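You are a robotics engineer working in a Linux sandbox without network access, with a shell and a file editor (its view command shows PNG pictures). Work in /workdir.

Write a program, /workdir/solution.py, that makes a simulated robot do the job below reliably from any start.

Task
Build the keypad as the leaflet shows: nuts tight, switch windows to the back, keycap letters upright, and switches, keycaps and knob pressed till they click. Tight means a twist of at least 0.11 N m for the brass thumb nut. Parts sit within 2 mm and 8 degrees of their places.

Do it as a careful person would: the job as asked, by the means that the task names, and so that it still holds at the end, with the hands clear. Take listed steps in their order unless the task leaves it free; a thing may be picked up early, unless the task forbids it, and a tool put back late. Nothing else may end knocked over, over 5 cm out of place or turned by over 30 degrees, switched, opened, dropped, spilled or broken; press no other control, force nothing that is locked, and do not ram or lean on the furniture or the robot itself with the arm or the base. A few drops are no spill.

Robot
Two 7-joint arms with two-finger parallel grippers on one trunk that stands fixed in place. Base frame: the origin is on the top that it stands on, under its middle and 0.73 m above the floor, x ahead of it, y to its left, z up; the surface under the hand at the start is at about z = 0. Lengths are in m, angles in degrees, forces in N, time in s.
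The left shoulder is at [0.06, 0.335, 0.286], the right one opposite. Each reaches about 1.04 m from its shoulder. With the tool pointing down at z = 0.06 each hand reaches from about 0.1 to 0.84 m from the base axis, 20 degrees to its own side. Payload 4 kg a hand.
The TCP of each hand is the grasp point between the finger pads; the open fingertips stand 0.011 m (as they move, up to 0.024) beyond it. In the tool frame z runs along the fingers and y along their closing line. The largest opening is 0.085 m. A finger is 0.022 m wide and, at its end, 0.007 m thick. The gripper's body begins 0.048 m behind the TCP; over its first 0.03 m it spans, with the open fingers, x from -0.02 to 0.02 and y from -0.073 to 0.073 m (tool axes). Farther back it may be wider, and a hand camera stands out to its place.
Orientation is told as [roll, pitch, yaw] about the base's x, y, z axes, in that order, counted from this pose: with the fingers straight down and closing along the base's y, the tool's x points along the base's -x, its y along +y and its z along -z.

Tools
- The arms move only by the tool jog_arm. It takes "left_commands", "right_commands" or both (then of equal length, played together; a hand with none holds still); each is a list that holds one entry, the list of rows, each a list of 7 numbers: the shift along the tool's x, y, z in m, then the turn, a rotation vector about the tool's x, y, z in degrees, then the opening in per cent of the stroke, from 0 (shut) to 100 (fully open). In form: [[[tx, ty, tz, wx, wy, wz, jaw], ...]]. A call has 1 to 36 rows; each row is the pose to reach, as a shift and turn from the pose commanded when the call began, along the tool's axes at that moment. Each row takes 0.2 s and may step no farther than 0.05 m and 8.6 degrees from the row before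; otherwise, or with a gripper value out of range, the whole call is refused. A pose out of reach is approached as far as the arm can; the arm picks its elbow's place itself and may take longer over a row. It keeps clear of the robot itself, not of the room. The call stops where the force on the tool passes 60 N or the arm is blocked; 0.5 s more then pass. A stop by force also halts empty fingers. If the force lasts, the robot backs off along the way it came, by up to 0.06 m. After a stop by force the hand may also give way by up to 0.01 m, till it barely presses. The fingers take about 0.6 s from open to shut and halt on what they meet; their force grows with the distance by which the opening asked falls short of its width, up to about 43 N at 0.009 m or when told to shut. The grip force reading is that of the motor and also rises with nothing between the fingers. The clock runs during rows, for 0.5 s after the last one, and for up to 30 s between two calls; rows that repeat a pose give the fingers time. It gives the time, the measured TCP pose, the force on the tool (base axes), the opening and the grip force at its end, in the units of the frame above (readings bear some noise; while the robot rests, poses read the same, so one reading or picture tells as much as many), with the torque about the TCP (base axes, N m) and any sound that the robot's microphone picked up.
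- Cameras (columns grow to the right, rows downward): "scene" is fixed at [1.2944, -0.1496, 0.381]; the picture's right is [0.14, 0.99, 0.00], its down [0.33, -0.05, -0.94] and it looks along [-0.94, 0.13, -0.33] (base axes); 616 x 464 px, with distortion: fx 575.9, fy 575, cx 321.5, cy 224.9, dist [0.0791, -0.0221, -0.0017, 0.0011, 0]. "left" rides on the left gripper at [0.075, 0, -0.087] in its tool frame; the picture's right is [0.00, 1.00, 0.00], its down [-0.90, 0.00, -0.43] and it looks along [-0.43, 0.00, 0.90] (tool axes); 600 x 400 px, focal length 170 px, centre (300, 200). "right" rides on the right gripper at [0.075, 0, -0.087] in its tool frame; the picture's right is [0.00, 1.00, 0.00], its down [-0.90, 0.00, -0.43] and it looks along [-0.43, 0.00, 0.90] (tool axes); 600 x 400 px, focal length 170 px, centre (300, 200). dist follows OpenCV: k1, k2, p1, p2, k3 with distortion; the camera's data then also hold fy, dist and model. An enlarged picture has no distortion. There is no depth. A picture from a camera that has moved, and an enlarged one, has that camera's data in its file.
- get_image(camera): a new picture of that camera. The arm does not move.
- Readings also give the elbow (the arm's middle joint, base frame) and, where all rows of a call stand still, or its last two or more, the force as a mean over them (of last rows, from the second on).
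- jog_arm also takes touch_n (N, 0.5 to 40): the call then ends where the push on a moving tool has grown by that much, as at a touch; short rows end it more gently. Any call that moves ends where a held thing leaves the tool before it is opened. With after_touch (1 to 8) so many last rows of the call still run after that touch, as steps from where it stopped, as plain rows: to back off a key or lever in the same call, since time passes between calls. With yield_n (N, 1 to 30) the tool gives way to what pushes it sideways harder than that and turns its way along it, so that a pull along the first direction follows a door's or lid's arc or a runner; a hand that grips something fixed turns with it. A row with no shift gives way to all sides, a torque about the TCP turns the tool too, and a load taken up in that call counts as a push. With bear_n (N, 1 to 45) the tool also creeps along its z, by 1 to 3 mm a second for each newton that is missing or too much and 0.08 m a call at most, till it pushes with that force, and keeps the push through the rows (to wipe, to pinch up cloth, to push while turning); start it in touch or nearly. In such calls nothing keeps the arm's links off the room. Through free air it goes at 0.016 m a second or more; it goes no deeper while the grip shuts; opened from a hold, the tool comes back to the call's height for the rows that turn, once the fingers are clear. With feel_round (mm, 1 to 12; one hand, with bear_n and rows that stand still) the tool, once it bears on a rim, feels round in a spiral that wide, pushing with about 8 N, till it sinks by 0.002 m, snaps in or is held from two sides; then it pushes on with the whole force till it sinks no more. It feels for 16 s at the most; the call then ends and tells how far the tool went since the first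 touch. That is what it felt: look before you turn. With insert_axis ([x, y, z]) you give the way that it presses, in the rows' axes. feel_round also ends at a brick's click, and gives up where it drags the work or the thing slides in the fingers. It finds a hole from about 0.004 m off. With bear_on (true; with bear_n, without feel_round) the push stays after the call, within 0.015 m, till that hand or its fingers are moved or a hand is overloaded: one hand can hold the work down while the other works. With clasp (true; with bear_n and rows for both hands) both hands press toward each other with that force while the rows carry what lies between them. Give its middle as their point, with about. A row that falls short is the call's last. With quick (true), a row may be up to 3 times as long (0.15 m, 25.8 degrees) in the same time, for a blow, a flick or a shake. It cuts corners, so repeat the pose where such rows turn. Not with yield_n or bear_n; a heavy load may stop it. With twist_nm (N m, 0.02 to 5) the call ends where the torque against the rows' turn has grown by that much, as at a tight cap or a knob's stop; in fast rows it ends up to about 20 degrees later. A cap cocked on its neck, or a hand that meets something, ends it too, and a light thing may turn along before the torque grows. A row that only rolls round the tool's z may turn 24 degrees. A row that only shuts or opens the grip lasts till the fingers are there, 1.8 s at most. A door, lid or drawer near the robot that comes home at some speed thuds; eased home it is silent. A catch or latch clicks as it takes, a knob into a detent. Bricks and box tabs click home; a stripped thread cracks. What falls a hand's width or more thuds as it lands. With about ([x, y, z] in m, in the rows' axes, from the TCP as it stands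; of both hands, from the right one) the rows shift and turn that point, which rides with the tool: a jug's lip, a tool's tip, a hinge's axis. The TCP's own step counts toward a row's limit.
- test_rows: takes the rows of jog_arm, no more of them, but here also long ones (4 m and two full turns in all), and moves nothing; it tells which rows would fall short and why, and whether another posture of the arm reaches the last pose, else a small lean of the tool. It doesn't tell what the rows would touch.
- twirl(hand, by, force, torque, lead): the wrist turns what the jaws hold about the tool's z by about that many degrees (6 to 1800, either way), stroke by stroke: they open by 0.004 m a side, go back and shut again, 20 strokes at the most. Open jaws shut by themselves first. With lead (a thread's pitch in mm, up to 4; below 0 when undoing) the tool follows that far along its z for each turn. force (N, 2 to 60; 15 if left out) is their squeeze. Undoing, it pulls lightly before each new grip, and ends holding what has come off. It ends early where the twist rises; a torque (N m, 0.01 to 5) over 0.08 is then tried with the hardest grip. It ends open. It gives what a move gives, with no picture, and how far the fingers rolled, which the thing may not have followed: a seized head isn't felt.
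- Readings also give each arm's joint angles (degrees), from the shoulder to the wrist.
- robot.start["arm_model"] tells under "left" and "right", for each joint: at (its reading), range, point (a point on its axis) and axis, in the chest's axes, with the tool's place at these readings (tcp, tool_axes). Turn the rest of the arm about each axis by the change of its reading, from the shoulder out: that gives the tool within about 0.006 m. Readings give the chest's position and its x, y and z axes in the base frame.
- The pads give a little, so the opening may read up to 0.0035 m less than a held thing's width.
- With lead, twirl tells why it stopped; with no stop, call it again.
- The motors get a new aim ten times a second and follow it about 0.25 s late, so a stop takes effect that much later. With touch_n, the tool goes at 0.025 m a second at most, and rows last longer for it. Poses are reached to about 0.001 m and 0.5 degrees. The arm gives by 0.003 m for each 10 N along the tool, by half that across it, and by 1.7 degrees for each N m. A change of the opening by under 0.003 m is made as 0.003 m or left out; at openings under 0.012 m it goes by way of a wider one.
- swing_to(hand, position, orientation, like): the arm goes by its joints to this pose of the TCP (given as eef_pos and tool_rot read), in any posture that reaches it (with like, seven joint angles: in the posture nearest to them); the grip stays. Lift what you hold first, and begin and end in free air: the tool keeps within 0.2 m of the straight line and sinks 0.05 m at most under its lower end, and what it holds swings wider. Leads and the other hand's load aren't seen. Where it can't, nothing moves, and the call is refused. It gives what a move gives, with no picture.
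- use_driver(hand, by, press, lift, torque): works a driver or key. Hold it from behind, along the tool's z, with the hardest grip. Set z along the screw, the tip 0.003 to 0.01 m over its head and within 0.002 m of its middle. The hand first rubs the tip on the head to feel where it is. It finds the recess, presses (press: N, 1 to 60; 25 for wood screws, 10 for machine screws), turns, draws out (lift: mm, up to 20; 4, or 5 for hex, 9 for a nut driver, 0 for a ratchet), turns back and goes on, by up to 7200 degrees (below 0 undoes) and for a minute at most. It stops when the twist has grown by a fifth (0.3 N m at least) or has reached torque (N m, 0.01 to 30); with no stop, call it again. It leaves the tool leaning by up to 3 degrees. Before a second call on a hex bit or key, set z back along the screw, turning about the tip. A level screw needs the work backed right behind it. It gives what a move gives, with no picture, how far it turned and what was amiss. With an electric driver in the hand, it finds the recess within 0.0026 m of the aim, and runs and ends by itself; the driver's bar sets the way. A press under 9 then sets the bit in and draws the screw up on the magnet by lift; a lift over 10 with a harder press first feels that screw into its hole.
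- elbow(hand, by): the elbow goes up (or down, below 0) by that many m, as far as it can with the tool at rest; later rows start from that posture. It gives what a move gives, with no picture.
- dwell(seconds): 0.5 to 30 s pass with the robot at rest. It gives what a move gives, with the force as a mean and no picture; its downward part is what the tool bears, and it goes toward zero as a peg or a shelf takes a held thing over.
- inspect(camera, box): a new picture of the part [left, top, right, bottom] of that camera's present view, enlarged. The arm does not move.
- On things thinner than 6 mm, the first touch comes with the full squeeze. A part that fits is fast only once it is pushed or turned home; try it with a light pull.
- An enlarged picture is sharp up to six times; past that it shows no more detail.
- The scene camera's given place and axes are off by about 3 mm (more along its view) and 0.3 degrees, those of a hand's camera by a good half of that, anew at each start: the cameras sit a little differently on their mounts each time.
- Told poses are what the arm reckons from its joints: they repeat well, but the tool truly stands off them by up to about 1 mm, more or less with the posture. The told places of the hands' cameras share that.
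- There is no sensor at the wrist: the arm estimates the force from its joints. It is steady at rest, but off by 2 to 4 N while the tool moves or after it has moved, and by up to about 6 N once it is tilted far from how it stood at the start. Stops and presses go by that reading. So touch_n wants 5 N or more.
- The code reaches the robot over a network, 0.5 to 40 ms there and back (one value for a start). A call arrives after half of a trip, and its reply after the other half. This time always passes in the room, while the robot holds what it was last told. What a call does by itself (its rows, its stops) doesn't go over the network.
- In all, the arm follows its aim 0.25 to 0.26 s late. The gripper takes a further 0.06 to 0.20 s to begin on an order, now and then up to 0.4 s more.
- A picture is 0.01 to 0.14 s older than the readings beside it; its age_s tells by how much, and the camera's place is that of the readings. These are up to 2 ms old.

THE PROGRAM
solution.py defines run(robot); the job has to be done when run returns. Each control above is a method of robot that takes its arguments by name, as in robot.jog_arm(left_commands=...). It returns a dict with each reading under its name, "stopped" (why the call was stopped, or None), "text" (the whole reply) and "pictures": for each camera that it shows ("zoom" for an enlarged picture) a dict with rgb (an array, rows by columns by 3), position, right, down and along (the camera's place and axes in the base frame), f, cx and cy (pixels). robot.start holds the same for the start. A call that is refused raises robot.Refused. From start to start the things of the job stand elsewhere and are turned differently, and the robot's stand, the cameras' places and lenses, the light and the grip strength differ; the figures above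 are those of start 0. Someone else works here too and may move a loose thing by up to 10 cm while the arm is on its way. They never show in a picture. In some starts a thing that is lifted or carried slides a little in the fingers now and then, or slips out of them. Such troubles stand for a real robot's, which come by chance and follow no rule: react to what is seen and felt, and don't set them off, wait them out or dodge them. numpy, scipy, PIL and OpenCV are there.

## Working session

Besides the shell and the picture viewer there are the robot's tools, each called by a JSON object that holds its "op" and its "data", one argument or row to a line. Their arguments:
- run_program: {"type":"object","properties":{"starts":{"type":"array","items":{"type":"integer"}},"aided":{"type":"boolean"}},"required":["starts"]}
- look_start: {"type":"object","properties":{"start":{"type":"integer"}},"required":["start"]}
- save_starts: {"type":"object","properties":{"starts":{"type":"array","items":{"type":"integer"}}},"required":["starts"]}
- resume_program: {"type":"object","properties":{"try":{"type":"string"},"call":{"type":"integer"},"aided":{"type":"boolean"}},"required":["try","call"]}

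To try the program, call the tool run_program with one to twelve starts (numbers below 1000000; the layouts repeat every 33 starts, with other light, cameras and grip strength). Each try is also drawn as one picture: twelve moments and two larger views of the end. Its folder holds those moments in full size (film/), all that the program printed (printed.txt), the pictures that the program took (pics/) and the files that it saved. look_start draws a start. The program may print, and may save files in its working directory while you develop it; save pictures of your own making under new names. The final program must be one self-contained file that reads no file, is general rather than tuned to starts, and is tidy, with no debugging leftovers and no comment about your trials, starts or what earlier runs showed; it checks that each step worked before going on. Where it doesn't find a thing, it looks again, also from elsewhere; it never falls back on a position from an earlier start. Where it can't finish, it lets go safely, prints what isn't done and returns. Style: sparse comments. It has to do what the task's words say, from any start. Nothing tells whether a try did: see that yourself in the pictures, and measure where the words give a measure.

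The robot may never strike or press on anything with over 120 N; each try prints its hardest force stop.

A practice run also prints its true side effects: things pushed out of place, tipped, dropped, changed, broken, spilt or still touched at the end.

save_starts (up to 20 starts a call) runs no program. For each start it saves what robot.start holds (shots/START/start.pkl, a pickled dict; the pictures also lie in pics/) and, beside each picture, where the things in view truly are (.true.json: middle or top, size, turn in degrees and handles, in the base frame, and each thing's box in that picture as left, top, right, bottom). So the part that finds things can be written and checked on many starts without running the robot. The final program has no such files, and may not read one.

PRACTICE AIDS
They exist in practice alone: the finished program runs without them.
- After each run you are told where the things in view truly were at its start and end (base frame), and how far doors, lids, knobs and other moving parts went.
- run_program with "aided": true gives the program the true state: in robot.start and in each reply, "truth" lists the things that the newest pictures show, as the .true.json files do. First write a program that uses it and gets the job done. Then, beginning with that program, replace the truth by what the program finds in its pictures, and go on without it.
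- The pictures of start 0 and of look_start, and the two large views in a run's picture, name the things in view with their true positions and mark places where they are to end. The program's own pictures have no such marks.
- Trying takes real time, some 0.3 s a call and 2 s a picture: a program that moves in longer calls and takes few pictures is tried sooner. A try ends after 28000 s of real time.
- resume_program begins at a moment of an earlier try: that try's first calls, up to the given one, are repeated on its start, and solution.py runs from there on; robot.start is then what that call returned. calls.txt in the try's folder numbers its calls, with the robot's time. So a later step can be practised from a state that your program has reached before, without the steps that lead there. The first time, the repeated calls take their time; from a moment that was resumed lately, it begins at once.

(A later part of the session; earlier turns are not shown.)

```bash
cd /workdir; ls; ls dev dev/src; cat dev/build.sh; cat dev/src/00_head.py dev/src/10_shape.py
```

```text
dev
pics
runs
shots
solution.py
start0
dev:
ba.py
build.sh
exp.sh
g1.pkl
g1.py
g2.py
g3.py
geo1.pkl
geo2.pkl
geo3.pkl
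geo4.pkl
k1.py
lay.py
lib.py
mont.py
mv3.pkl
mv4.pkl
src
xlib.py

dev/src:
00_head.py
10_shape.py
20_fit.py
#!/bin/bash
# build.sh [extra.py ...]: concatenates src/*.py (+ extras) into solution.py and dev/lib.py
cd /workdir/dev
python3 - "$@" <<'P'
import glob,sys
s='\n\n\n'.join(open(f).read().strip('\n') for f in sorted(glob.glob('src/*.py')))+'\n'
open('lib.py','w').write(s)
for f in sys.argv[1:]: s+='\n\n'+open(f).read()
compile(s,'s','exec')
open('../solution.py','w').write(s)
P
"""Builds the keypad: board, plate, two thumb nuts, five switches, five keycaps, knob.

Poses are 4x4 matrices in metres. A part's frame has its origin in the middle of its
underside, x to the keypad's right, y to its back and z up.
"""
import itertools
import re

import cv2
import numpy as np
from scipy.spatial import ConvexHull
from scipy.spatial.transform import Rotation

cv2.setNumThreads(1)

MM = 1e-3
HANDS = ("left", "right")
X, Y, Z = np.eye(3)


class Trouble(Exception):
    """A step did not go as planned."""


# ---------------------------------------------------------------- poses

def pose(p=(0, 0, 0), R=None):
    T = np.eye(4)
    T[:3, 3] = p
    if R is not None:
        T[:3, :3] = R
    return T


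def shift(x=0.0, y=0.0, z=0.0):
    return pose((x, y, z))


def rot(vector):
    return cv2.Rodrigues(np.asarray(vector, float))[0]


def turn(axis, degrees):
    return pose(R=rot(np.asarray(axis) * np.radians(degrees)))


def rotvec(R):
    return Rotation.from_matrix(R[:3, :3]).as_rotvec()


def inv(T):
    return pose(-T[:3, :3].T @ T[:3, 3], T[:3, :3].T)


def apply(T, points):
    return np.asarray(points) @ T[:3, :3].T + T[:3, 3]


def norm(v):
    return np.sqrt(np.sum(np.square(v), axis=-1))


def unit(v):
    return v / np.maximum(norm(v), 1e-12)[..., None]


def wrap(degrees, period=360):
    return (degrees + period / 2) % period - period / 2


def angle(a, b):
    return np.degrees(np.arccos(np.clip(np.dot(a, b), -1, 1)))


def apart(A, B):
    return norm(A[:3, 3] - B[:3, 3]), np.degrees(norm(rotvec(inv(A) @ B)))


def heading(T):
    return np.degrees(np.arctan2(T[1, 0], T[0, 0]))


def flat(x, y, z, yaw):
    return shift(x, y, z) @ turn(Z, yaw)


def swing(a, b):
    """Rotation vector of the shortest turn from direction a to direction b."""
    axis = np.cross(a, b)
    if norm(axis) < 1e-9:
        axis = np.cross(a, Y if abs(a[1]) < 0.9 else X)
    return unit(axis) * np.radians(angle(a, b))


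def nudged(T, step, pivot):
    """T shifted by step[:3] and turned by step[3:] about its own point pivot."""
    R = rot(step[3:]) @ T[:3, :3]
    return pose(apply(T, pivot) + step[:3] - R @ pivot, R)
# ---------------------------------------------------------------- shapes

# Where two paints meet, the earlier one is the cue for the edge.
PAINTS = ["red", "yellow", "green", "blue", "purple", "brass", "orange", "wood", "dark", "light", "metal", "shade"]


def oblong(width, depth, z, x=0.0, y=0.0, corner=0.0):
    a, b = width / 2, depth / 2
    half = [(a, -b), (a, b)]
    if corner:
        half = [(a - corner, -b), (a, corner - b), (a, b - corner), (a - corner, b)]
    return np.array([(x + s * u, y + s * v, z) for s in (1, -1) for u, v in half]) * MM


def circle(diameter, z, x=0.0, y=0.0, sides=20):
    a = np.arange(sides) * 2 * np.pi / sides
    radius = diameter / 2 / np.cos(np.pi / sides) ** 0.5
    return np.column_stack([x + radius * np.cos(a), y + radius * np.sin(a), np.full(sides, z)]) * MM


class Shape:
    """A rigid thing as convex solids, with samples along the edges of their faces."""

    def __init__(self, step):
        self.step = step * MM
        self.samples, self.solids, self.planes, self.plane_paints = [], [], [], []

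    def edge(self, a, b, facing, paint, beyond=None, hole=False):
        along = unit(b - a)
        count = max(1, round(norm(b - a) / self.step))
        for u in (np.arange(count) + 0.5) / count:
            self.samples.append((a + u * (b - a), along, facing, np.cross(along, facing),
                                 facing if beyond is None else beyond, beyond is not None, hole, PAINTS.index(paint)))

    def loft(self, paint, *rings, top=None):
        n, points = len(rings[0]), np.vstack(rings)
        faces = [[k + i, k + (i + 1) % n, k + n + (i + 1) % n, k + n + i]
                 for k in range(0, len(points) - n, n) for i in range(n)]
        faces += [list(range(n))[::-1], list(range(len(points) - n, len(points)))]
        paints = [paint] * (len(faces) - 1) + [top or paint]
        normals = [unit(np.cross(points[f[1]] - points[f[0]], points[f[2]] - points[f[1]])) for f in faces]
        owner = {(a, b): k for k, f in enumerate(faces) for a, b in zip(f, f[1:] + f[:1])}
        for (a, b), k in owner.items():
            other = owner[b, a]
            self.edge(points[a], points[b], normals[k], paints[k], normals[other] if paints[other] == paints[k] else None)
        self.solids.append((points, paint))
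        self.planes.append(np.array([[*normal, normal @ points[f[0]]] for normal, f in zip(normals, faces)]))
        self.plane_paints.append(np.array([PAINTS.index(p) for p in paints]))

    def box(self, paint, width, depth, low, high, x=0.0, y=0.0, top=None):
        self.loft(paint, oblong(width, depth, low, x, y), oblong(width, depth, high, x, y), top=top)

    def opening(self, paint, ring, facing=Z):
        ring = ring[::-1] if facing[2] > 0 else ring
        for a, b in zip(ring, np.roll(ring, -1, 0)):
            self.edge(a, b, facing, paint, hole=True)

    def done(self):
        (self.at, self.along, self.facing, self.outward, self.beyond,
         self.seam, self.hole, self.paint) = (np.array(column) for column in zip(*self.samples))
        corners = np.vstack([points for points, _ in self.solids])
        self.corners = corners[ConvexHull(corners).vertices]
        self.middle = (corners.min(0) + corners.max(0)) / 2
        self.half = np.ptp(corners, axis=0) / 2
        return self

    def cast(self, eye, aims):
        """Distance to, and paint of, the first face on each ray; inf and -1 for a miss."""
        rays = unit(aims - eye)
        distance, paint = np.full(len(rays), np.inf), np.full(len(rays), -1)
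        for planes, paints in zip(self.planes, self.plane_paints):
            rate = rays @ planes[:, :3].T
            rate[rate == 0] = 1e-12
            t = (planes[:, 3] - planes[:, :3] @ eye) / rate
            entries = np.where(rate < 0, t, -np.inf)
            entry = entries.max(1)
            hit = (entry < np.where(rate > 0, t, np.inf).min(1)) & (entry < distance) & (entry > 0)
            distance[hit], paint[hit] = entry[hit], paints[entries.argmax(1)[hit]]
        return distance, paint


def fingertip(opening):
    """How far the fingertips stand beyond the TCP."""
    return np.sqrt(0.05715 ** 2 - (opening / 2 - 0.0055) ** 2) - 0.0326


def hand_outline(opening):
    """Convex pieces that cover the gripper in its own camera's picture (tool frame)."""
    tip, inner = fingertip(opening), opening / 2 - 0.9 * MM
    sections = [[(0.0115, inner, inner + 0.008, tip + 0.4 * MM), (0.0115, inner, inner + 0.016, tip - 0.006),
                 (0.0115, inner, inner + 0.016, tip - 0.039)],
                [(0.02, inner, inner + 0.03, tip - 0.038), (0.02, 0.003, 0.07, -0.066)]]
    pieces = [np.array([(sx * x, side * y, z) for x, *ys, z in section for y in ys for sx in (1, -1)])
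              for section in sections for side in (1, -1)]
    return pieces + [np.vstack([oblong(44, 60, -48), oblong(74, 80, -80)])]
```

```bash
cd /workdir; cat dev/src/20_fit.py; cat dev/xlib.py; cat dev/exp.sh; cat dev/k1.py
```

```text
# ---------------------------------------------------------------- pictures

HUES = {"red": (-32, 12), "yellow": (30, 68), "brass": (22, 62), "wood": (12, 38), "orange": (10, 36),
        "green": (105, 172), "blue": (195, 236), "purple": (248, 300)}


class View:
    """A picture with the camera's pose (x right, y down, z along)."""

    def __init__(self, picture, mount, white, tool=None, opening=None):
        axes = np.stack([picture[k] for k in ("right", "down", "along")], 1)
        self.told = pose(picture["position"], Rotation.from_matrix(axes).as_matrix())
        self.place = self.told @ mount
        self.f = picture["f"]
        self.centre = np.array([picture["cx"], picture["cy"]]) - 0.5
        self.rgb = cv2.GaussianBlur(np.float32(picture["rgb"]), (0, 0), 0.7) / np.float32(white)
        self.size = np.array(self.rgb.shape[1::-1])
        self.grey = self.rgb.mean(2)
        self.hue, saturation, value = cv2.split(cv2.cvtColor(self.rgb, cv2.COLOR_RGB2HSV))
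        self.saturation = saturation * value / (value + 8)
        self.maps = {}
        self.free = np.ones(self.grey.shape, np.uint8)
        self.tool = tool
        if tool is not None:
            for corners in hand_outline(opening):
                self.cover(apply(tool, corners))

    def project(self, points):
        q = (np.asarray(points) - self.place[:3, 3]) @ self.place[:3, :3]
        return self.centre + self.f * q[..., :2] / np.maximum(q[..., 2:], 1e-3)

    def ray(self, pixels):
        q = (np.asarray(pixels, float) - self.centre) / self.f
        return unit(np.concatenate([q, np.ones_like(q[..., :1])], -1) @ self.place[:3, :3].T)

    def on_level(self, pixels, z):
        ray = self.ray(pixels)
        return self.place[:3, 3] + ray * (z - self.place[2, 3]) / np.minimum(ray[..., 2:], -1e-3)

    def fill(self, image, points, value):
        hull = cv2.convexHull(np.int32(np.clip(self.project(points), -4000, 4000) * 16))
        cv2.fillConvexPoly(image, hull, value, shift=4)

    def cover(self, points):
        self.fill(self.free, points, 0)

    def sample(self, image, pixels):
        pixels = np.float32(pixels)
        grid = pixels.reshape(-1, pixels.shape[-2], 2)
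        return cv2.remap(image, grid, None, cv2.INTER_LINEAR).reshape(pixels.shape[:-1] + image.shape[2:])

    def shows(self, pixels):
        return self.sample(self.free, pixels) > 0

    def likeness(self, paint):
        """Per pixel, a measure that is higher on that paint than beside it."""
        if paint not in self.maps:
            if paint in HUES:
                low, high = HUES[paint]
                inside = (high - low) / 2 - np.abs(wrap(self.hue - (low + high) / 2))
                self.maps[paint] = np.clip(inside / 8 + 0.5, 0, 1) * np.clip((self.saturation - 0.1) / 0.3, 0, 1)
            else:
                self.maps[paint] = np.log(self.grey + 8) * (2.5 if paint == "light" else -1.5)
        return self.maps[paint]


# ---------------------------------------------------------------- fitting shapes to pictures

def outline(shape, T, view, screens=()):
    """Samples of the shape's edges at which the picture should change its paint."""
    eye = apply(inv(T), view.place[:3, 3])
    sight = unit(eye - shape.at)
    hidden_seam = shape.seam & (np.sum(shape.beyond * sight, 1) > 0)
    index = np.flatnonzero((np.sum(shape.facing * sight, 1) > 0) & ~hidden_seam)
    if len(index):
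        index = index[view.shows(view.project(apply(T, shape.at[index])))]
    if not len(index):
        return index, np.zeros((0, 2)), np.zeros(0, int)
    at, sight = shape.at[index], sight[index]
    across = unit(np.cross(shape.along[index], sight))
    across *= np.sign(np.sum(across * shape.outward[index], 1))[:, None]
    reach = norm(eye - at)
    inner, _ = shape.cast(eye, at - 0.02 * MM * shape.outward[index])
    outer, paint = shape.cast(eye, at + across * (2.5 * reach / view.f)[:, None])
    paint[shape.hole[index]] = -1
    keep = (inner > reach - 0.1 * MM) & (paint != shape.paint[index])
    keep &= shape.hole[index] | (outer > reach - 1.5 * MM)
    for other, S in screens:
        to_other = inv(S) @ T
        for side in (-2, 2):
            aim = at + across * (side * reach / view.f)[:, None]
            keep &= other.cast(apply(to_other, eye), apply(to_other, aim))[0] > reach - 1.5 * MM
    pixels = view.project(apply(T, at))
    tangent = unit(view.project(apply(T, at + 0.1 * MM * shape.along[index])) - pixels)
    normal = tangent[:, ::-1] * [1, -1]
    normal *= np.sign(np.sum(normal * (view.project(apply(T, at + 0.1 * MM * across)) - pixels), 1))[:, None]
    return index[keep], normal[keep], paint[keep]


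def match_edges(shape, T, view, span, screens=()):
    """For each visible edge sample: its index, image normal, the edge found and its strength."""
    index, normal, beside = outline(shape, T, view, screens)
    if not len(index):
        return index, normal, normal, np.zeros(0)
    pixels = view.project(apply(T, shape.at[index]))
    steps = np.arange(-span - 2, span + 3)
    line = pixels[:, None] + steps[None, :, None] * normal[:, None]
    lines = [line + k * (normal[:, ::-1] * [1, -1])[:, None] for k in (-1.2, 0, 1.2)]

    def profile(image, rows=slice(None)):
        return sum(view.sample(image, each[rows]) for each in lines) / 3

    rgb = profile(view.rgb)
    slope = norm(rgb[:, 2:] - rgb[:, :-2])
    level = rgb[:, 2:-2].mean(2) + 15
    score = np.minimum(slope[:, 1:-1] / level / 0.08, 1)
    own = shape.paint[index]
    cue = np.where((beside >= 0) & (beside < own), beside, own)
    for paint in np.unique(cue):
        rows = cue == paint
        if PAINTS[paint] == "metal":
            score[rows] = np.tanh(slope[rows, 1:-1] / level[rows] / 0.15)
        elif PAINTS[paint] == "shade":
            score[rows] = 0
        else:
            like = profile(view.likeness(PAINTS[paint]), rows)
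            drop = (like[:, :-4] - like[:, 4:]) * np.where(own[rows] == paint, 1, -1)[:, None]
            score[rows] *= np.tanh(np.maximum(drop, 0) / 0.5)
    free = view.shows(line)
    score *= (slope[:, 1:-1] >= slope[:, :-2]) & (slope[:, 1:-1] > slope[:, 2:]) & free[:, :-4] & free[:, 4:]
    best = np.argmax(score * np.exp(-0.7 * (steps[2:-2] / span) ** 2), 1)
    rows = np.arange(len(index))
    a, b, c = (slope[rows, best + k] for k in range(3))
    offset = best - span + np.clip(0.5 * (c - a) / np.maximum(2 * b - a - c, 1e-6), -0.5, 0.5)
    keep = (cue != PAINTS.index("shade")) & free[:, span] & free[:, span + 4]
    return index[keep], normal[keep], (pixels + offset[:, None] * normal)[keep], score[rows, best][keep]


def edge_terms(shape, T, view, match):
    """Residuals in pixels, their gradients by each point's position, and the points."""
    index, normal, found, _ = match
    points = apply(T, shape.at[index])
    pixels = view.project(points)
    depth = (points - view.place[:3, 3]) @ view.place[:3, 2]
    gradient = np.column_stack([normal * view.f, -np.sum(normal * (pixels - view.centre), 1)]) / depth[:, None]
    return np.sum((pixels - found) * normal, 1), gradient @ view.place[:3, :3].T, points


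def fit(shape, guess, views, spread, reach=3 * MM, axes=np.eye(3), screens=(), start=None):
    """Refines a pose on the pictures' edges; gives it with the share of edges that agree.

    spread is how far the guess may be off along and about the given axes (mm, degrees).
    """
    frame = np.kron(np.eye(2), axes.T) / np.r_[np.array(spread[:3]) * MM, np.radians(spread[3:])][:, None]
    T = guess if start is None else start
    scales = [view.f / norm(view.place[:3, 3] - apply(T, shape.middle)) for view in views]
    for share in (1, 0.7, 0.4, 0.2, 0, 0):
        spans = [int(np.clip(reach * share * scale, 3, 40)) for scale in scales]
        matches = [match_edges(shape, T, view, span, screens) for view, span in zip(views, spans)]
        for sharp in (0.5, 0.25, 0.15):
            middle = apply(T, shape.middle)
            H = frame.T @ frame
            g = H @ np.r_[middle - apply(guess, shape.middle), rotvec(T @ inv(guess))]
            for view, match, span in zip(views, matches, spans):
                residual, gradient, points = edge_terms(shape, T, view, match)
                J = np.hstack([gradient, np.cross(points - middle, gradient)])
                weight = match[3] / (1 + (residual / (span * sharp)) ** 2) ** 2 / span
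                H = H + J.T @ (J * weight[:, None])
                g = g + J.T @ (weight * residual)
            T = nudged(T, -np.linalg.solve(H, g), shape.middle)
    agree = [(np.abs(edge_terms(shape, T, view, match)[0]) < 1.5) & (match[3] > 0.2)
             for view, match in zip(views, matches)]
    agree = np.concatenate(agree)
    return T, agree.sum() / max(len(agree), 25)
import numpy as np, time, pickle, cv2
from scipy.spatial.transform import Rotation as Rot
R0=np.diag([-1.,1,-1])
def Rrpy(r): return Rot.from_euler('xyz',r,degrees=True).as_matrix()@R0
def down(yaw,pitch=0,roll=0): return Rrpy([roll,pitch,yaw])
def proj(c,P):
    d=np.atleast_2d(P)-c['position']; z=d@c['along']
    return np.stack([c['cx']+c['f']*(d@c['right'])/z,c['cy']+c['f']*(d@c['down'])/z],-1)
class X:
    def __init__(s,robot):
        s.r=robot; s.st=dict(robot.start); s.jaw={h:min(100,s.st[h+'_gripper_width']/.085*100) for h in('left','right')}; s.log=[];s.mv=[];s.cmd={h:s.pose(h) for h in('left','right')}
    def pose(s,h): return np.array(s.st[h+'_eef_pos']),Rrpy(s.st[h+'_tool_rot'])
    def call(s,name,**k):
        t=time.time(); r=getattr(s.r,name)(**k); s.dt=time.time()-t
        s.st.update({a:b for a,b in r.items() if a!='pictures'}); s.last=r; return r
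    def show(s,h,tag=''):
        r=s.st
        extra=[l for l in s.last['text'].split('\n') if not l.startswith(('left_','right_','chest','clock','left joints allow','right joints allow'))]
        print(tag,'t',r['clock'],'p',r[h+'_eef_pos'],r[h+'_tool_rot'],'F',r[h+'_contact_force'],'T',r[h+'_ft_torque'],'w',r[h+'_gripper_width'],r[h+'_grasp_force'],'|',s.last['stopped'],extra,'dt %.1f'%s.dt,list(s.last.get('pictures',{})))
    def move(s,h,p=None,R=None,jaw=None,step=.04,hold=0,**k):
        p0,Ra=s.cmd[h]
        if p is None:p=p0
        if R is None:R=Ra
        p=np.array(p,float)
        if jaw is not None: s.jaw[h]=jaw
        sg=1 if h=='left' else -1
        def split(p,R):
            ax=np.cross([0,0,-1],R[:,2]);n=np.linalg.norm(ax);t=ax/max(n,1e-9)*np.arctan2(n,-R[2,2])
            M=Rot.from_rotvec(-t).as_matrix()@R;az=np.arctan2(p[1]-sg*.33,p[0]-.06)
            return t,az+(np.arctan2(M[1,0],M[0,0])-az+np.pi)%(2*np.pi)-np.pi,az
        ta,ya,az=split(p0,Ra);tb,yb,_=split(p,R)
        q0=s.st[h+'_joint angles'];g=az-sg*np.radians(q0[6]);ya=g+(ya-g+np.pi)%(2*np.pi)-np.pi
        n=int(max(1,np.ceil(np.linalg.norm(p-p0)/step),np.ceil(np.degrees(np.linalg.norm(tb-ta)+abs(yb-ya))/8)))
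        P=[(p0+(p-p0)*u,Rot.from_rotvec(ta+(tb-ta)*u).as_matrix()@down(np.degrees(ya+(yb-ya)*u)+180)) for u in [i/n for i in range(1,n+1)]+[1]*hold]
        while P:
            p0,Ra=s.cmd[h];Q,P=P[:36],P[36:];q0=s.st[h+'_joint angles']
            rows=[[*(Ra.T@(a-p0)),*Rot.from_matrix(Ra.T@b).as_rotvec(degrees=True),s.jaw[h]] for a,b in Q]
            r=s.call('jog_arm',**{h+'_commands':[[list(map(float,r)) for r in rows]]},**k)
            s.cmd[h]=Q[-1];s.mv.append(dict(h=h,q0=q0,path=Q,q1=s.st[h+'_joint angles'],got=s.pose(h),text=r['text']))
            if r['stopped'] or 'out of reach' in r['text'] or k.get('bear_n'):
                s.cmd[h]=s.pose(h)
                if 'out of reach' in r['text']: s.show(h,'SHORT')
                break
        return r
    def grip(s,h,w,n=1):
        s.jaw[h]=w/.085*100
        return s.call('jog_arm',**{h+'_commands':[[[0,0,0,0,0,0,s.jaw[h]]]*n]})
    def cam(s,h):
        p,R=s.pose(h); a=np.radians(25.5)
        return dict(position=p+R@[.0757,0,-.087],right=R@[0,1,0],down=R@[-np.cos(a),0,-np.sin(a)],along=R@[-np.sin(a),0,np.cos(a)],f=169.8,cx=300,cy=200)
    def zoom(s,h,P,z=6,tag=''):
        u,v=proj(s.cam(h),np.array(P))[0]; w,hh=300/z,200/z
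        u=np.clip(round(u),w,600-w);v=np.clip(round(v),hh,400-hh)
        t=time.time();r=s.r.inspect(camera=h,box=[float(u-w),float(v-hh),float(u+w),float(v+hh)])
        c=r['pictures']['zoom']; s.log.append(dict(c,tag=tag,hand=h,pose=s.pose(h),w=s.st[h+'_gripper_width'],truth=r.get('truth')));s.pt=time.time()-t
        return c
    def pic(s,h,tag=''):
        t=time.time();r=s.r.get_image(camera=h);c=r['pictures'][h];s.pt=time.time()-t
        s.log.append(dict(c,tag=tag,hand=h,pose=s.pose(h) if h!='scene' else None,truth=r.get('truth')));return c
    def save(s): pickle.dump(s.log,open('log.pkl','wb'));pickle.dump(s.mv,open('mv.pkl','wb'))
cat /workdir/dev/xlib.py - > /workdir/solution.py
from ba import *
np.set_printoptions(precision=4)
s=pickle.load(open('../shots/6/start.pkl','rb'))
class Ch:
    def __init__(s,st,h):
        m=st['arm_model'][h];C=pose(st['chest position'],np.array(st['chest axes']).T)
        s.q0=np.radians(m['at']);s.p=apply(C,m['point']);s.a=unit(np.array(m['axis'])@C[:3,:3].T);s.T=C@pose(m['tcp'],np.array(m['tool_axes']).T);s.lim=np.radians(m['range'])
    def fk(s,q):
        T=np.eye(4);P=[];A=[]
        for p,a,d in zip(s.p,s.a,q-s.q0):
            P.append(apply(T,p));A.append(T[:3,:3]@a);R=rot(a*d);T=T@pose(p-R@p,R)
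        return T@s.T,np.array(P),np.array(A)
C={h:Ch(s,h) for h in HANDS}
for h in HANDS: print(*C[h].fk(np.zeros(7)),sep='\n')
np.set_printoptions(precision=1)
def sim(c,q,path,wr=1):
    for p,R in path:
        for _ in range(2):
            T,P,A=c.fk(q);J=np.vstack([np.cross(A,T[:3,3]-P).T,A.T]);e=np.r_[p-T[:3,3],rotvec(R@T[:3,:3].T)]
            q=q+J.T@np.linalg.solve(J@J.T+1e-5*np.eye(6),e)
    return q
for m in pickle.load(open('mv3.pkl','rb'))[:14]+pickle.load(open('mv4.pkl','rb')):
    if len(m['path'])>2: print(m['h'],len(m['path']),np.array(m['q1']),np.degrees(sim(C[m['h']],np.radians(m['q0']),m['path']))-m['q1'])
```

```bash
cd /workdir; cat dev/ba.py; cat dev/g1.py; cat dev/g3.py; cat dev/lay.py | head -40; cat dev/mont.py
```

```text
from lib import *
from mont import mont
import pickle
np.set_printoptions(precision=2,suppress=True,linewidth=200)
def white_of(c):
    a=np.median(c['rgb'][20:200,150:450].reshape(-1,3),0);return a/a.mean()
def mkview(c,white,mount=np.eye(4)):
    return View(c,mount,white,pose(*c['pose']),c.get('w',.085))
def draw(view,items,span=3,crop=None,k=3):
    im=cv2.resize(np.uint8(np.clip(view.rgb[...,::-1]*1.4,0,255)),None,fx=k,fy=k,interpolation=cv2.INTER_CUBIC)
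    fr=cv2.resize(view.free,None,fx=k,fy=k);cv2.drawContours(im,cv2.findContours(1-fr,cv2.RETR_LIST,cv2.CHAIN_APPROX_NONE)[0],-1,(255,128,0))
    A=[]
    for shape,T in items:
        m=match_edges(shape,T,view,span);A.append(view.project(apply(T,shape.corners)))
        if not len(m[0]): continue
        px=view.project(apply(T,shape.at[m[0]]));r=edge_terms(shape,T,view,m)[0]
        for p,e,s in zip(px,r,m[3]): cv2.circle(im,tuple(np.int32(np.round((p+.5)*k-.5))),1,(255,255,0) if abs(e)<1.5 and s>.2 else (255,0,255),-1)
    if crop:
        A=np.vstack(A);c=np.int32(np.clip((A.min(0)+A.max(0))/2,crop,view.size-crop)*k);im=im[c[1]-crop*k:c[1]+crop*k,c[0]-crop*k:c[0]+crop*k]
    return im
def ba(objs,P,free,mount,spans=(12,8,5,3,3,3),slack=.15,fixmount=False,zs=.3):
    """objs: dicts make,T,views,spread; per-view shift nuisance"""
    V=[v for o in objs for v in o['views']]
    for v in V: v.d=getattr(v,'d',np.zeros(3))
    for o in objs: o.setdefault('T0',o['T'])
    n=6+len(free)+6*len(objs)+3*len(V);P0=dict(P)
    for span in spans:
        for v in V: v.place=shift(*v.d)@v.told@mount
        for o in objs:
            o['s']=o['make'](P);o['m']=[match_edges(o['s'],o['T'],v,span) for v in o['views']];o['D']=[]
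            for k in free:
                s2=o['make']({**P,k:P[k]+1e-4}) if k in o['make'].keys else o['s']
                o['D'].append((s2.at-o['s'].at)/1e-4)
            o['D']=np.array(o['D']).reshape(len(free),len(o['s'].at),3)
        for sharp in (.5,.3,.2):
            H=np.zeros((n,n));g=np.zeros(n);vi=6+len(free)+6*len(objs);R=[]
            H[:6,:6]+=np.diag([1/.003**2]*3+[1/np.radians(.3)**2]*3)*(1e9 if fixmount else 1)
            for j,k in enumerate(free): H[6+j,6+j]+=1;g[6+j]+=P[k]-P0[k]
            for oi,o in enumerate(objs):
                a=6+len(free)+6*oi;s=o['s'];mid=apply(o['T'],s.middle);sp=o.get('spread',[9,9,zs,.1,.1,9])
                W=1/np.r_[np.array(sp[:3])*MM,np.radians(sp[3:])]**2
                H[a:a+6,a:a+6]+=np.diag(W);g[a:a+6]+=W*np.r_[mid-apply(o['T0'],s.middle),rotvec(o['T']@inv(o['T0']))]
                for v,m in zip(o['views'],o['m']):
                    v.place=shift(*v.d)@v.told@mount
                    r,gr,pts=edge_terms(s,o['T'],v,m);J=np.zeros((len(r),n));C=v.place[:3,:3]
                    J[:,:3]=-gr@C;J[:,3:6]=-np.cross(pts-v.place[:3,3],gr)@C
                    J[:,6:6+len(free)]=np.einsum('kni,ni->nk',o['D'][:,m[0]]@o['T'][:3,:3].T,gr)
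                    J[:,a:a+3]=gr;J[:,a+3:a+6]=np.cross(pts-mid,gr);J[:,vi:vi+3]=-gr
                    w=m[3]/(1+(r/(span*sharp))**2)**2/span*3
                    H+=J.T@(J*w[:,None]);g+=J.T@(w*r);v.res=(np.median(abs(r)),np.mean(abs(r)<1.5))
                    H[vi:vi+3,vi:vi+3]+=np.eye(3)/(slack*MM)**2;g[vi:vi+3]+=v.d/(slack*MM)**2;vi+=3
            d=-np.linalg.solve(H,g);mount=mount@pose(d[:3],rot(d[3:6]))
            for j,k in enumerate(free): P[k]+=d[6+j]
            for oi,o in enumerate(objs):
                a=6+len(free)+6*oi;o['T']=nudged(o['T'],d[a:a+6],o['s'].middle);o['s'].at=o['s'].at+np.einsum('k,kni->ni',d[6:6+len(free)],o['D'])
            for i,v in enumerate(V): v.d=v.d+d[n-3*len(V)+3*i:][:3]
    sd=np.sqrt(np.diag(np.linalg.inv(H)))
    for v in V: v.place=shift(*v.d)@v.told@mount
    print('mount',mount[:3,3]/MM,np.degrees(rotvec(mount)),'+-',sd[:3]/MM,np.degrees(sd[3:6]))
    print(' '.join(f'{k}={P[k]:.2f}({sd[6+j]:.2f})' for j,k in enumerate(free)))
    return mount
def keys(*k):
    def f(fn): fn.keys=k[0].split();return fn
    return f
from ba import *
P=dict(bh=14,sh=31,sd=5,st=3,sc=2,sx=78,sy=8,hd=5,kw=14.1,k0=2,kp=19.05,k4=53,ky=9.525,ex=-46,ew=14.1,pt=5,ct=1.6,cd=5,pd=5,eb=12,eh=8,ed=6,et=20,
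 z0=3,z1=8,z2=8.8,z3=14.2,z4=18,wl=13.8,wf=15.6,wu=14.5,wt=13,ww=8,w0=3,w1=6.8,wz=14.4,wy=12.8,cl=4,cw=1.2,rh=16)
@keys('bh sh sd st sc sx sy')
def base(P):
    s=Shape(3.1);s.box('dark',180,56,0,P['bh'])
    s.step=1.3*MM
    for x in (-1,1): s.loft('light',*[circle(d,z,x*P['sx'],P['sy'],12) for d,z in ((P['sd'],P['bh']),(P['sd'],P['sh']-P['sc']),(P['st'],P['sh']))])
    return s.done()
def K(P): return [(P['k0']+i*P['kp'],-P['ky']) for i in (-1,0,1)]+[(P['k0'],P['ky']),(P['k4'],-P['ky'])]
@keys('sx sy hd kw k0 kp k4 ky ex ew pt')
def plate(P):
    s=Shape(3.1);s.box('shade',176,52,0,P['pt'],top='light')
    for x,y in K(P): s.opening('light',oblong(P['kw'],P['kw'],P['pt'],x,y))
    s.opening('light',oblong(P['ew'],P['ew'],P['pt'],P['ex'],0))
    for x in (-1,1): s.opening('light',circle(P['hd'],P['pt'],x*P['sx'],P['sy'],12))
    return s.done()
@keys('sx sy cd pd k0 kp k4 ky ex ct eb eh ed et')
def board(P):
    s=Shape(3.1);s.box('green',176,52,0,P['ct'])
    for x,y in K(P): s.opening('green',circle(P['pd'],P['ct'],x,y,10))
    for x in (-1,1): s.opening('green',circle(P['cd'],P['ct'],x*P['sx'],P['sy'],12))
    s.box('metal',P['eb'],P['eb'],P['ct'],P['eh'],P['ex']);s.loft('metal',*[circle(d,z,P['ex'],0,12) for d,z in ((P['ed'],P['eh']),(P['ed'],P['et']-1),(4,P['et']))])
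    return s.done()
@keys('z0 z1 z2 z3 z4 wl wf wu wt ww w0 w1 wz wy cl cw')
def switch(P,c='green'):
    s=Shape(1.13);s.box(c,P['wl'],P['wl'],P['z0'],P['z1']);s.box(c,P['wf'],P['wf'],P['z1'],P['z2'])
    s.loft(c,oblong(P['wu'],P['wu'],P['z2']),oblong(P['wt'],P['wt'],P['z3']))
    s.box('light',P['ww'],P['w1']-P['w0'],P['wy'],P['wz'],0,(P['w0']+P['w1'])/2)
    s.box('dark',P['cl'],P['cw'],P['z3'],P['z4']);s.box('dark',P['cw'],P['cl'],P['z3'],P['z4'])
    return s.done()
if __name__=='__main__':
  L=pickle.load(open('geo2.pkl','rb'));W=white_of(L[0]);print(W)
  T={t['name']:t for c in L for t in (c['truth'] or [])}
  objs=[];mount=shift(0,0,-.0025)
  for name,mk in (('green key switch',switch),('keypad base',base),('switch plate',plate),('keypad circuit board',board)):
    t=T[name];objs.append(dict(make=mk,T=flat(*t['centre'][:2],t['foot_top_z'][0],t['yaw']),views=[mkview(c,W) for c in L if c['tag']==name]))
  mount=ba(objs[2:],P,[],mount,spans=(20,12,8,5))
  mount=ba(objs,P,['bh'],mount,spans=(20,12,8,5))
  mount=ba(objs,P,[k for k in P if k not in('pt','rh')],mount,spans=(8,5,3,3,3))
  for o in objs:
    print(o['T'][:3,3]/MM,heading(o['T']))
    for v in o['views'][:10]: print('  ',v.d/MM,np.array(v.res),round(heading(v.tool)))
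  mont([draw(o['views'][i],[(o['s'],o['T'])],crop=100) for o in objs[:1] for i in (0,2,9)]+[draw(objs[j]['views'][i],[(objs[j]['s'],objs[j]['T'])],k=1) for j,i in ((1,10),(2,6),(3,4))])
  pickle.dump((P,mount,W),open('g1.pkl','wb'))
from ba import *
P=dict(cb=18,cl=22.8,ct=14.6,ch=10.5,cc=.4,nd=15.7,nh=12,nw=5,kd=21,kb=21,kh=16,kt=19.5)
def capm(c):
  @keys('cb ct ch cc cl')
  def cap(P):
    s=Shape(1.13);e=P['cl']-P['cb'] if c=='purple' else 0;s.loft(c,oblong(P['cb']+e,P['cb'],0,corner=P['cc']),oblong(P['ct']+e,P['ct'],P['ch'],corner=P['cc']));return s.done()
  return cap
@keys('nd nh nw')
def nut(P):
    s=Shape(1.13);s.loft('brass',circle(P['nd'],0),circle(P['nd'],P['nh']));s.opening('light',circle(P['nw'],P['nh'],sides=16));return s.done()
@keys('kd kb kh kt')
def knob(P):
    s=Shape(1.13);s.loft('metal',circle(P['kb'],0,sides=24),circle(P['kd'],P['kh']-.8,sides=24),circle(P['kt'],P['kh'],sides=24));return s.done()
L=pickle.load(open('geo1.pkl','rb'));W=white_of(L[0])
objs=[];mount=shift(-.001,0,0)
for name,mk in (('green keycap',capm('green')),('yellow keycap',capm('yellow')),('purple keycap',capm('purple')),('brass thumb nut',nut),('volume knob',knob)):
    t=[t for t in L[0]['truth'] if t['name']==name][-1];objs.append(dict(make=mk,T=flat(*t['centre'][:2],t['foot_top_z'][0],t['yaw']),views=[mkview(c,W) for c in L if c['tag']==name],spread=[9,9,.15,.1,.1,9]))
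mount=ba(objs[:4],P,[],mount,spans=(20,12,8,5))
mount=ba(objs,P,list(P),mount,spans=(12,8,5,3,3,3))
for o in objs: print(o['T'][:3,3]/MM,heading(o['T']),[np.array(v.res) for v in o['views']])
mont([draw(v,[(o['s'],o['T'])],crop=125,k=2) for o in (objs[0],objs[3],objs[4]) for v in o['views'][:2]])
import pickle,json,cv2,numpy as np
def things(i):
    th={}
    for c in ['scene','left','right']:
        for t in json.load(open(f'/workdir/shots/{i}/pics/000_{c}.true.json'))['things']:
            th[(t['name'],tuple(t['centre']))]=t
    return list(th.values())
if __name__=='__main__':
  ims=[]
  for i in range(33):
    T=things(i); s=pickle.load(open(f'shots/{i}/start.pkl','rb'))
    print(i,len(T),'|',[(t['name'].replace('keypad ','').replace('key ',''),t['tilt'],t['centre']) for t in T if t['tilt']>1 or (t['foot_top_z'][0]>0.002 and 'plate' not in t['name']) or ('plate' in t['name'] and t['foot_top_z'][0]<0.015)], set(t['name'] for t in T)-set(t['name'] for t in things(0)))
    im=np.full((500,600,3),255,np.uint8);S=450
    P=lambda x,y:(int(300-y*S),int(450-x*S))
    for p in [(0,0),(.06,.33),(.06,-.33)]: cv2.circle(im,P(*p),int(.047*S),(150,150,150),-1)
    for h in ['left','right']: cv2.drawMarker(im,P(*s[h+'_eef_pos'][:2]),(0,0,0))
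    col={'yellow':(0,200,220),'red':(0,0,255),'green':(0,180,0),'blue':(255,0,0),'purple':(200,0,160),'brass':(0,110,160),'volume':(128,128,128)}
    for t in T:
        c=col.get(t['name'].split()[0],(0,0,0))
        if 'circuit' in t['name']: c=(0,140,0)
        if 'plate' in t['name']: c=(200,150,150)
        a=np.radians(t['yaw']);R=np.array([[np.cos(a),-np.sin(a)],[np.sin(a),np.cos(a)]])
        q=[P(*(np.array(t['centre'][:2])+R@(np.array(t['size'][:2])/2*k))) for k in [(1,1),(1,-1),(-1,-1),(-1,1)]]
        if 'keycap' in t['name']: cv2.fillPoly(im,[np.array(q)],c)
        else: cv2.polylines(im,[np.array(q)],True,c,1)
        if t['size'][0]>.1: cv2.line(im,P(*t['centre'][:2]),P(*(np.array(t['centre'][:2])+R@[0,.04])),c,1)
        if t['tilt']>1: cv2.putText(im,str(t['tilt']),q[0],0,.4,(0,0,0))
    cv2.putText(im,str(i),(10,30),0,1,(0,0,0),2);cv2.rectangle(im,(0,0),(599,499),(0,0,0))
    ims.append(im)
  ims+= [ims[0]*0]*3
  for k in range(4): cv2.imwrite(f'/tmp/l{k}.png',np.vstack([np.hstack(ims[k*9+j*3:k*9+j*3+3]) for j in range(3)]))
import sys,cv2,numpy as np
def mont(ims,out='/tmp/m.png',cols=3,size=None,labels=None):
    ims=[cv2.imread(i) if isinstance(i,str) else i for i in ims]
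    if size: ims=[cv2.resize(i,None,fx=size/max(i.shape[:2]),fy=size/max(i.shape[:2]),interpolation=cv2.INTER_AREA) for i in ims]
    h=max(i.shape[0] for i in ims);w=max(i.shape[1] for i in ims)
    cols=min(cols,len(ims))
    M=np.zeros((h*((len(ims)+cols-1)//cols),w*cols,3),np.uint8)
    for k,i in enumerate(ims):
        if i.ndim==2: i=cv2.cvtColor(i,cv2.COLOR_GRAY2BGR)
        M[k//cols*h:k//cols*h+i.shape[0],k%cols*w:k%cols*w+i.shape[1]]=i
        if labels:
            cv2.putText(M,labels[k],(k%cols*w+3,k//cols*h+14),0,.45,(0,0,0),3);cv2.putText(M,labels[k],(k%cols*w+3,k//cols*h+14),0,.45,(0,255,255),1)
    cv2.imwrite(out,M)
if __name__=='__main__':
    f=sys.argv[3:]
    mont(f,cols=int(sys.argv[1]),size=int(sys.argv[2]) or None,labels=[x.split('/')[-1][:-4] for x in f])
```

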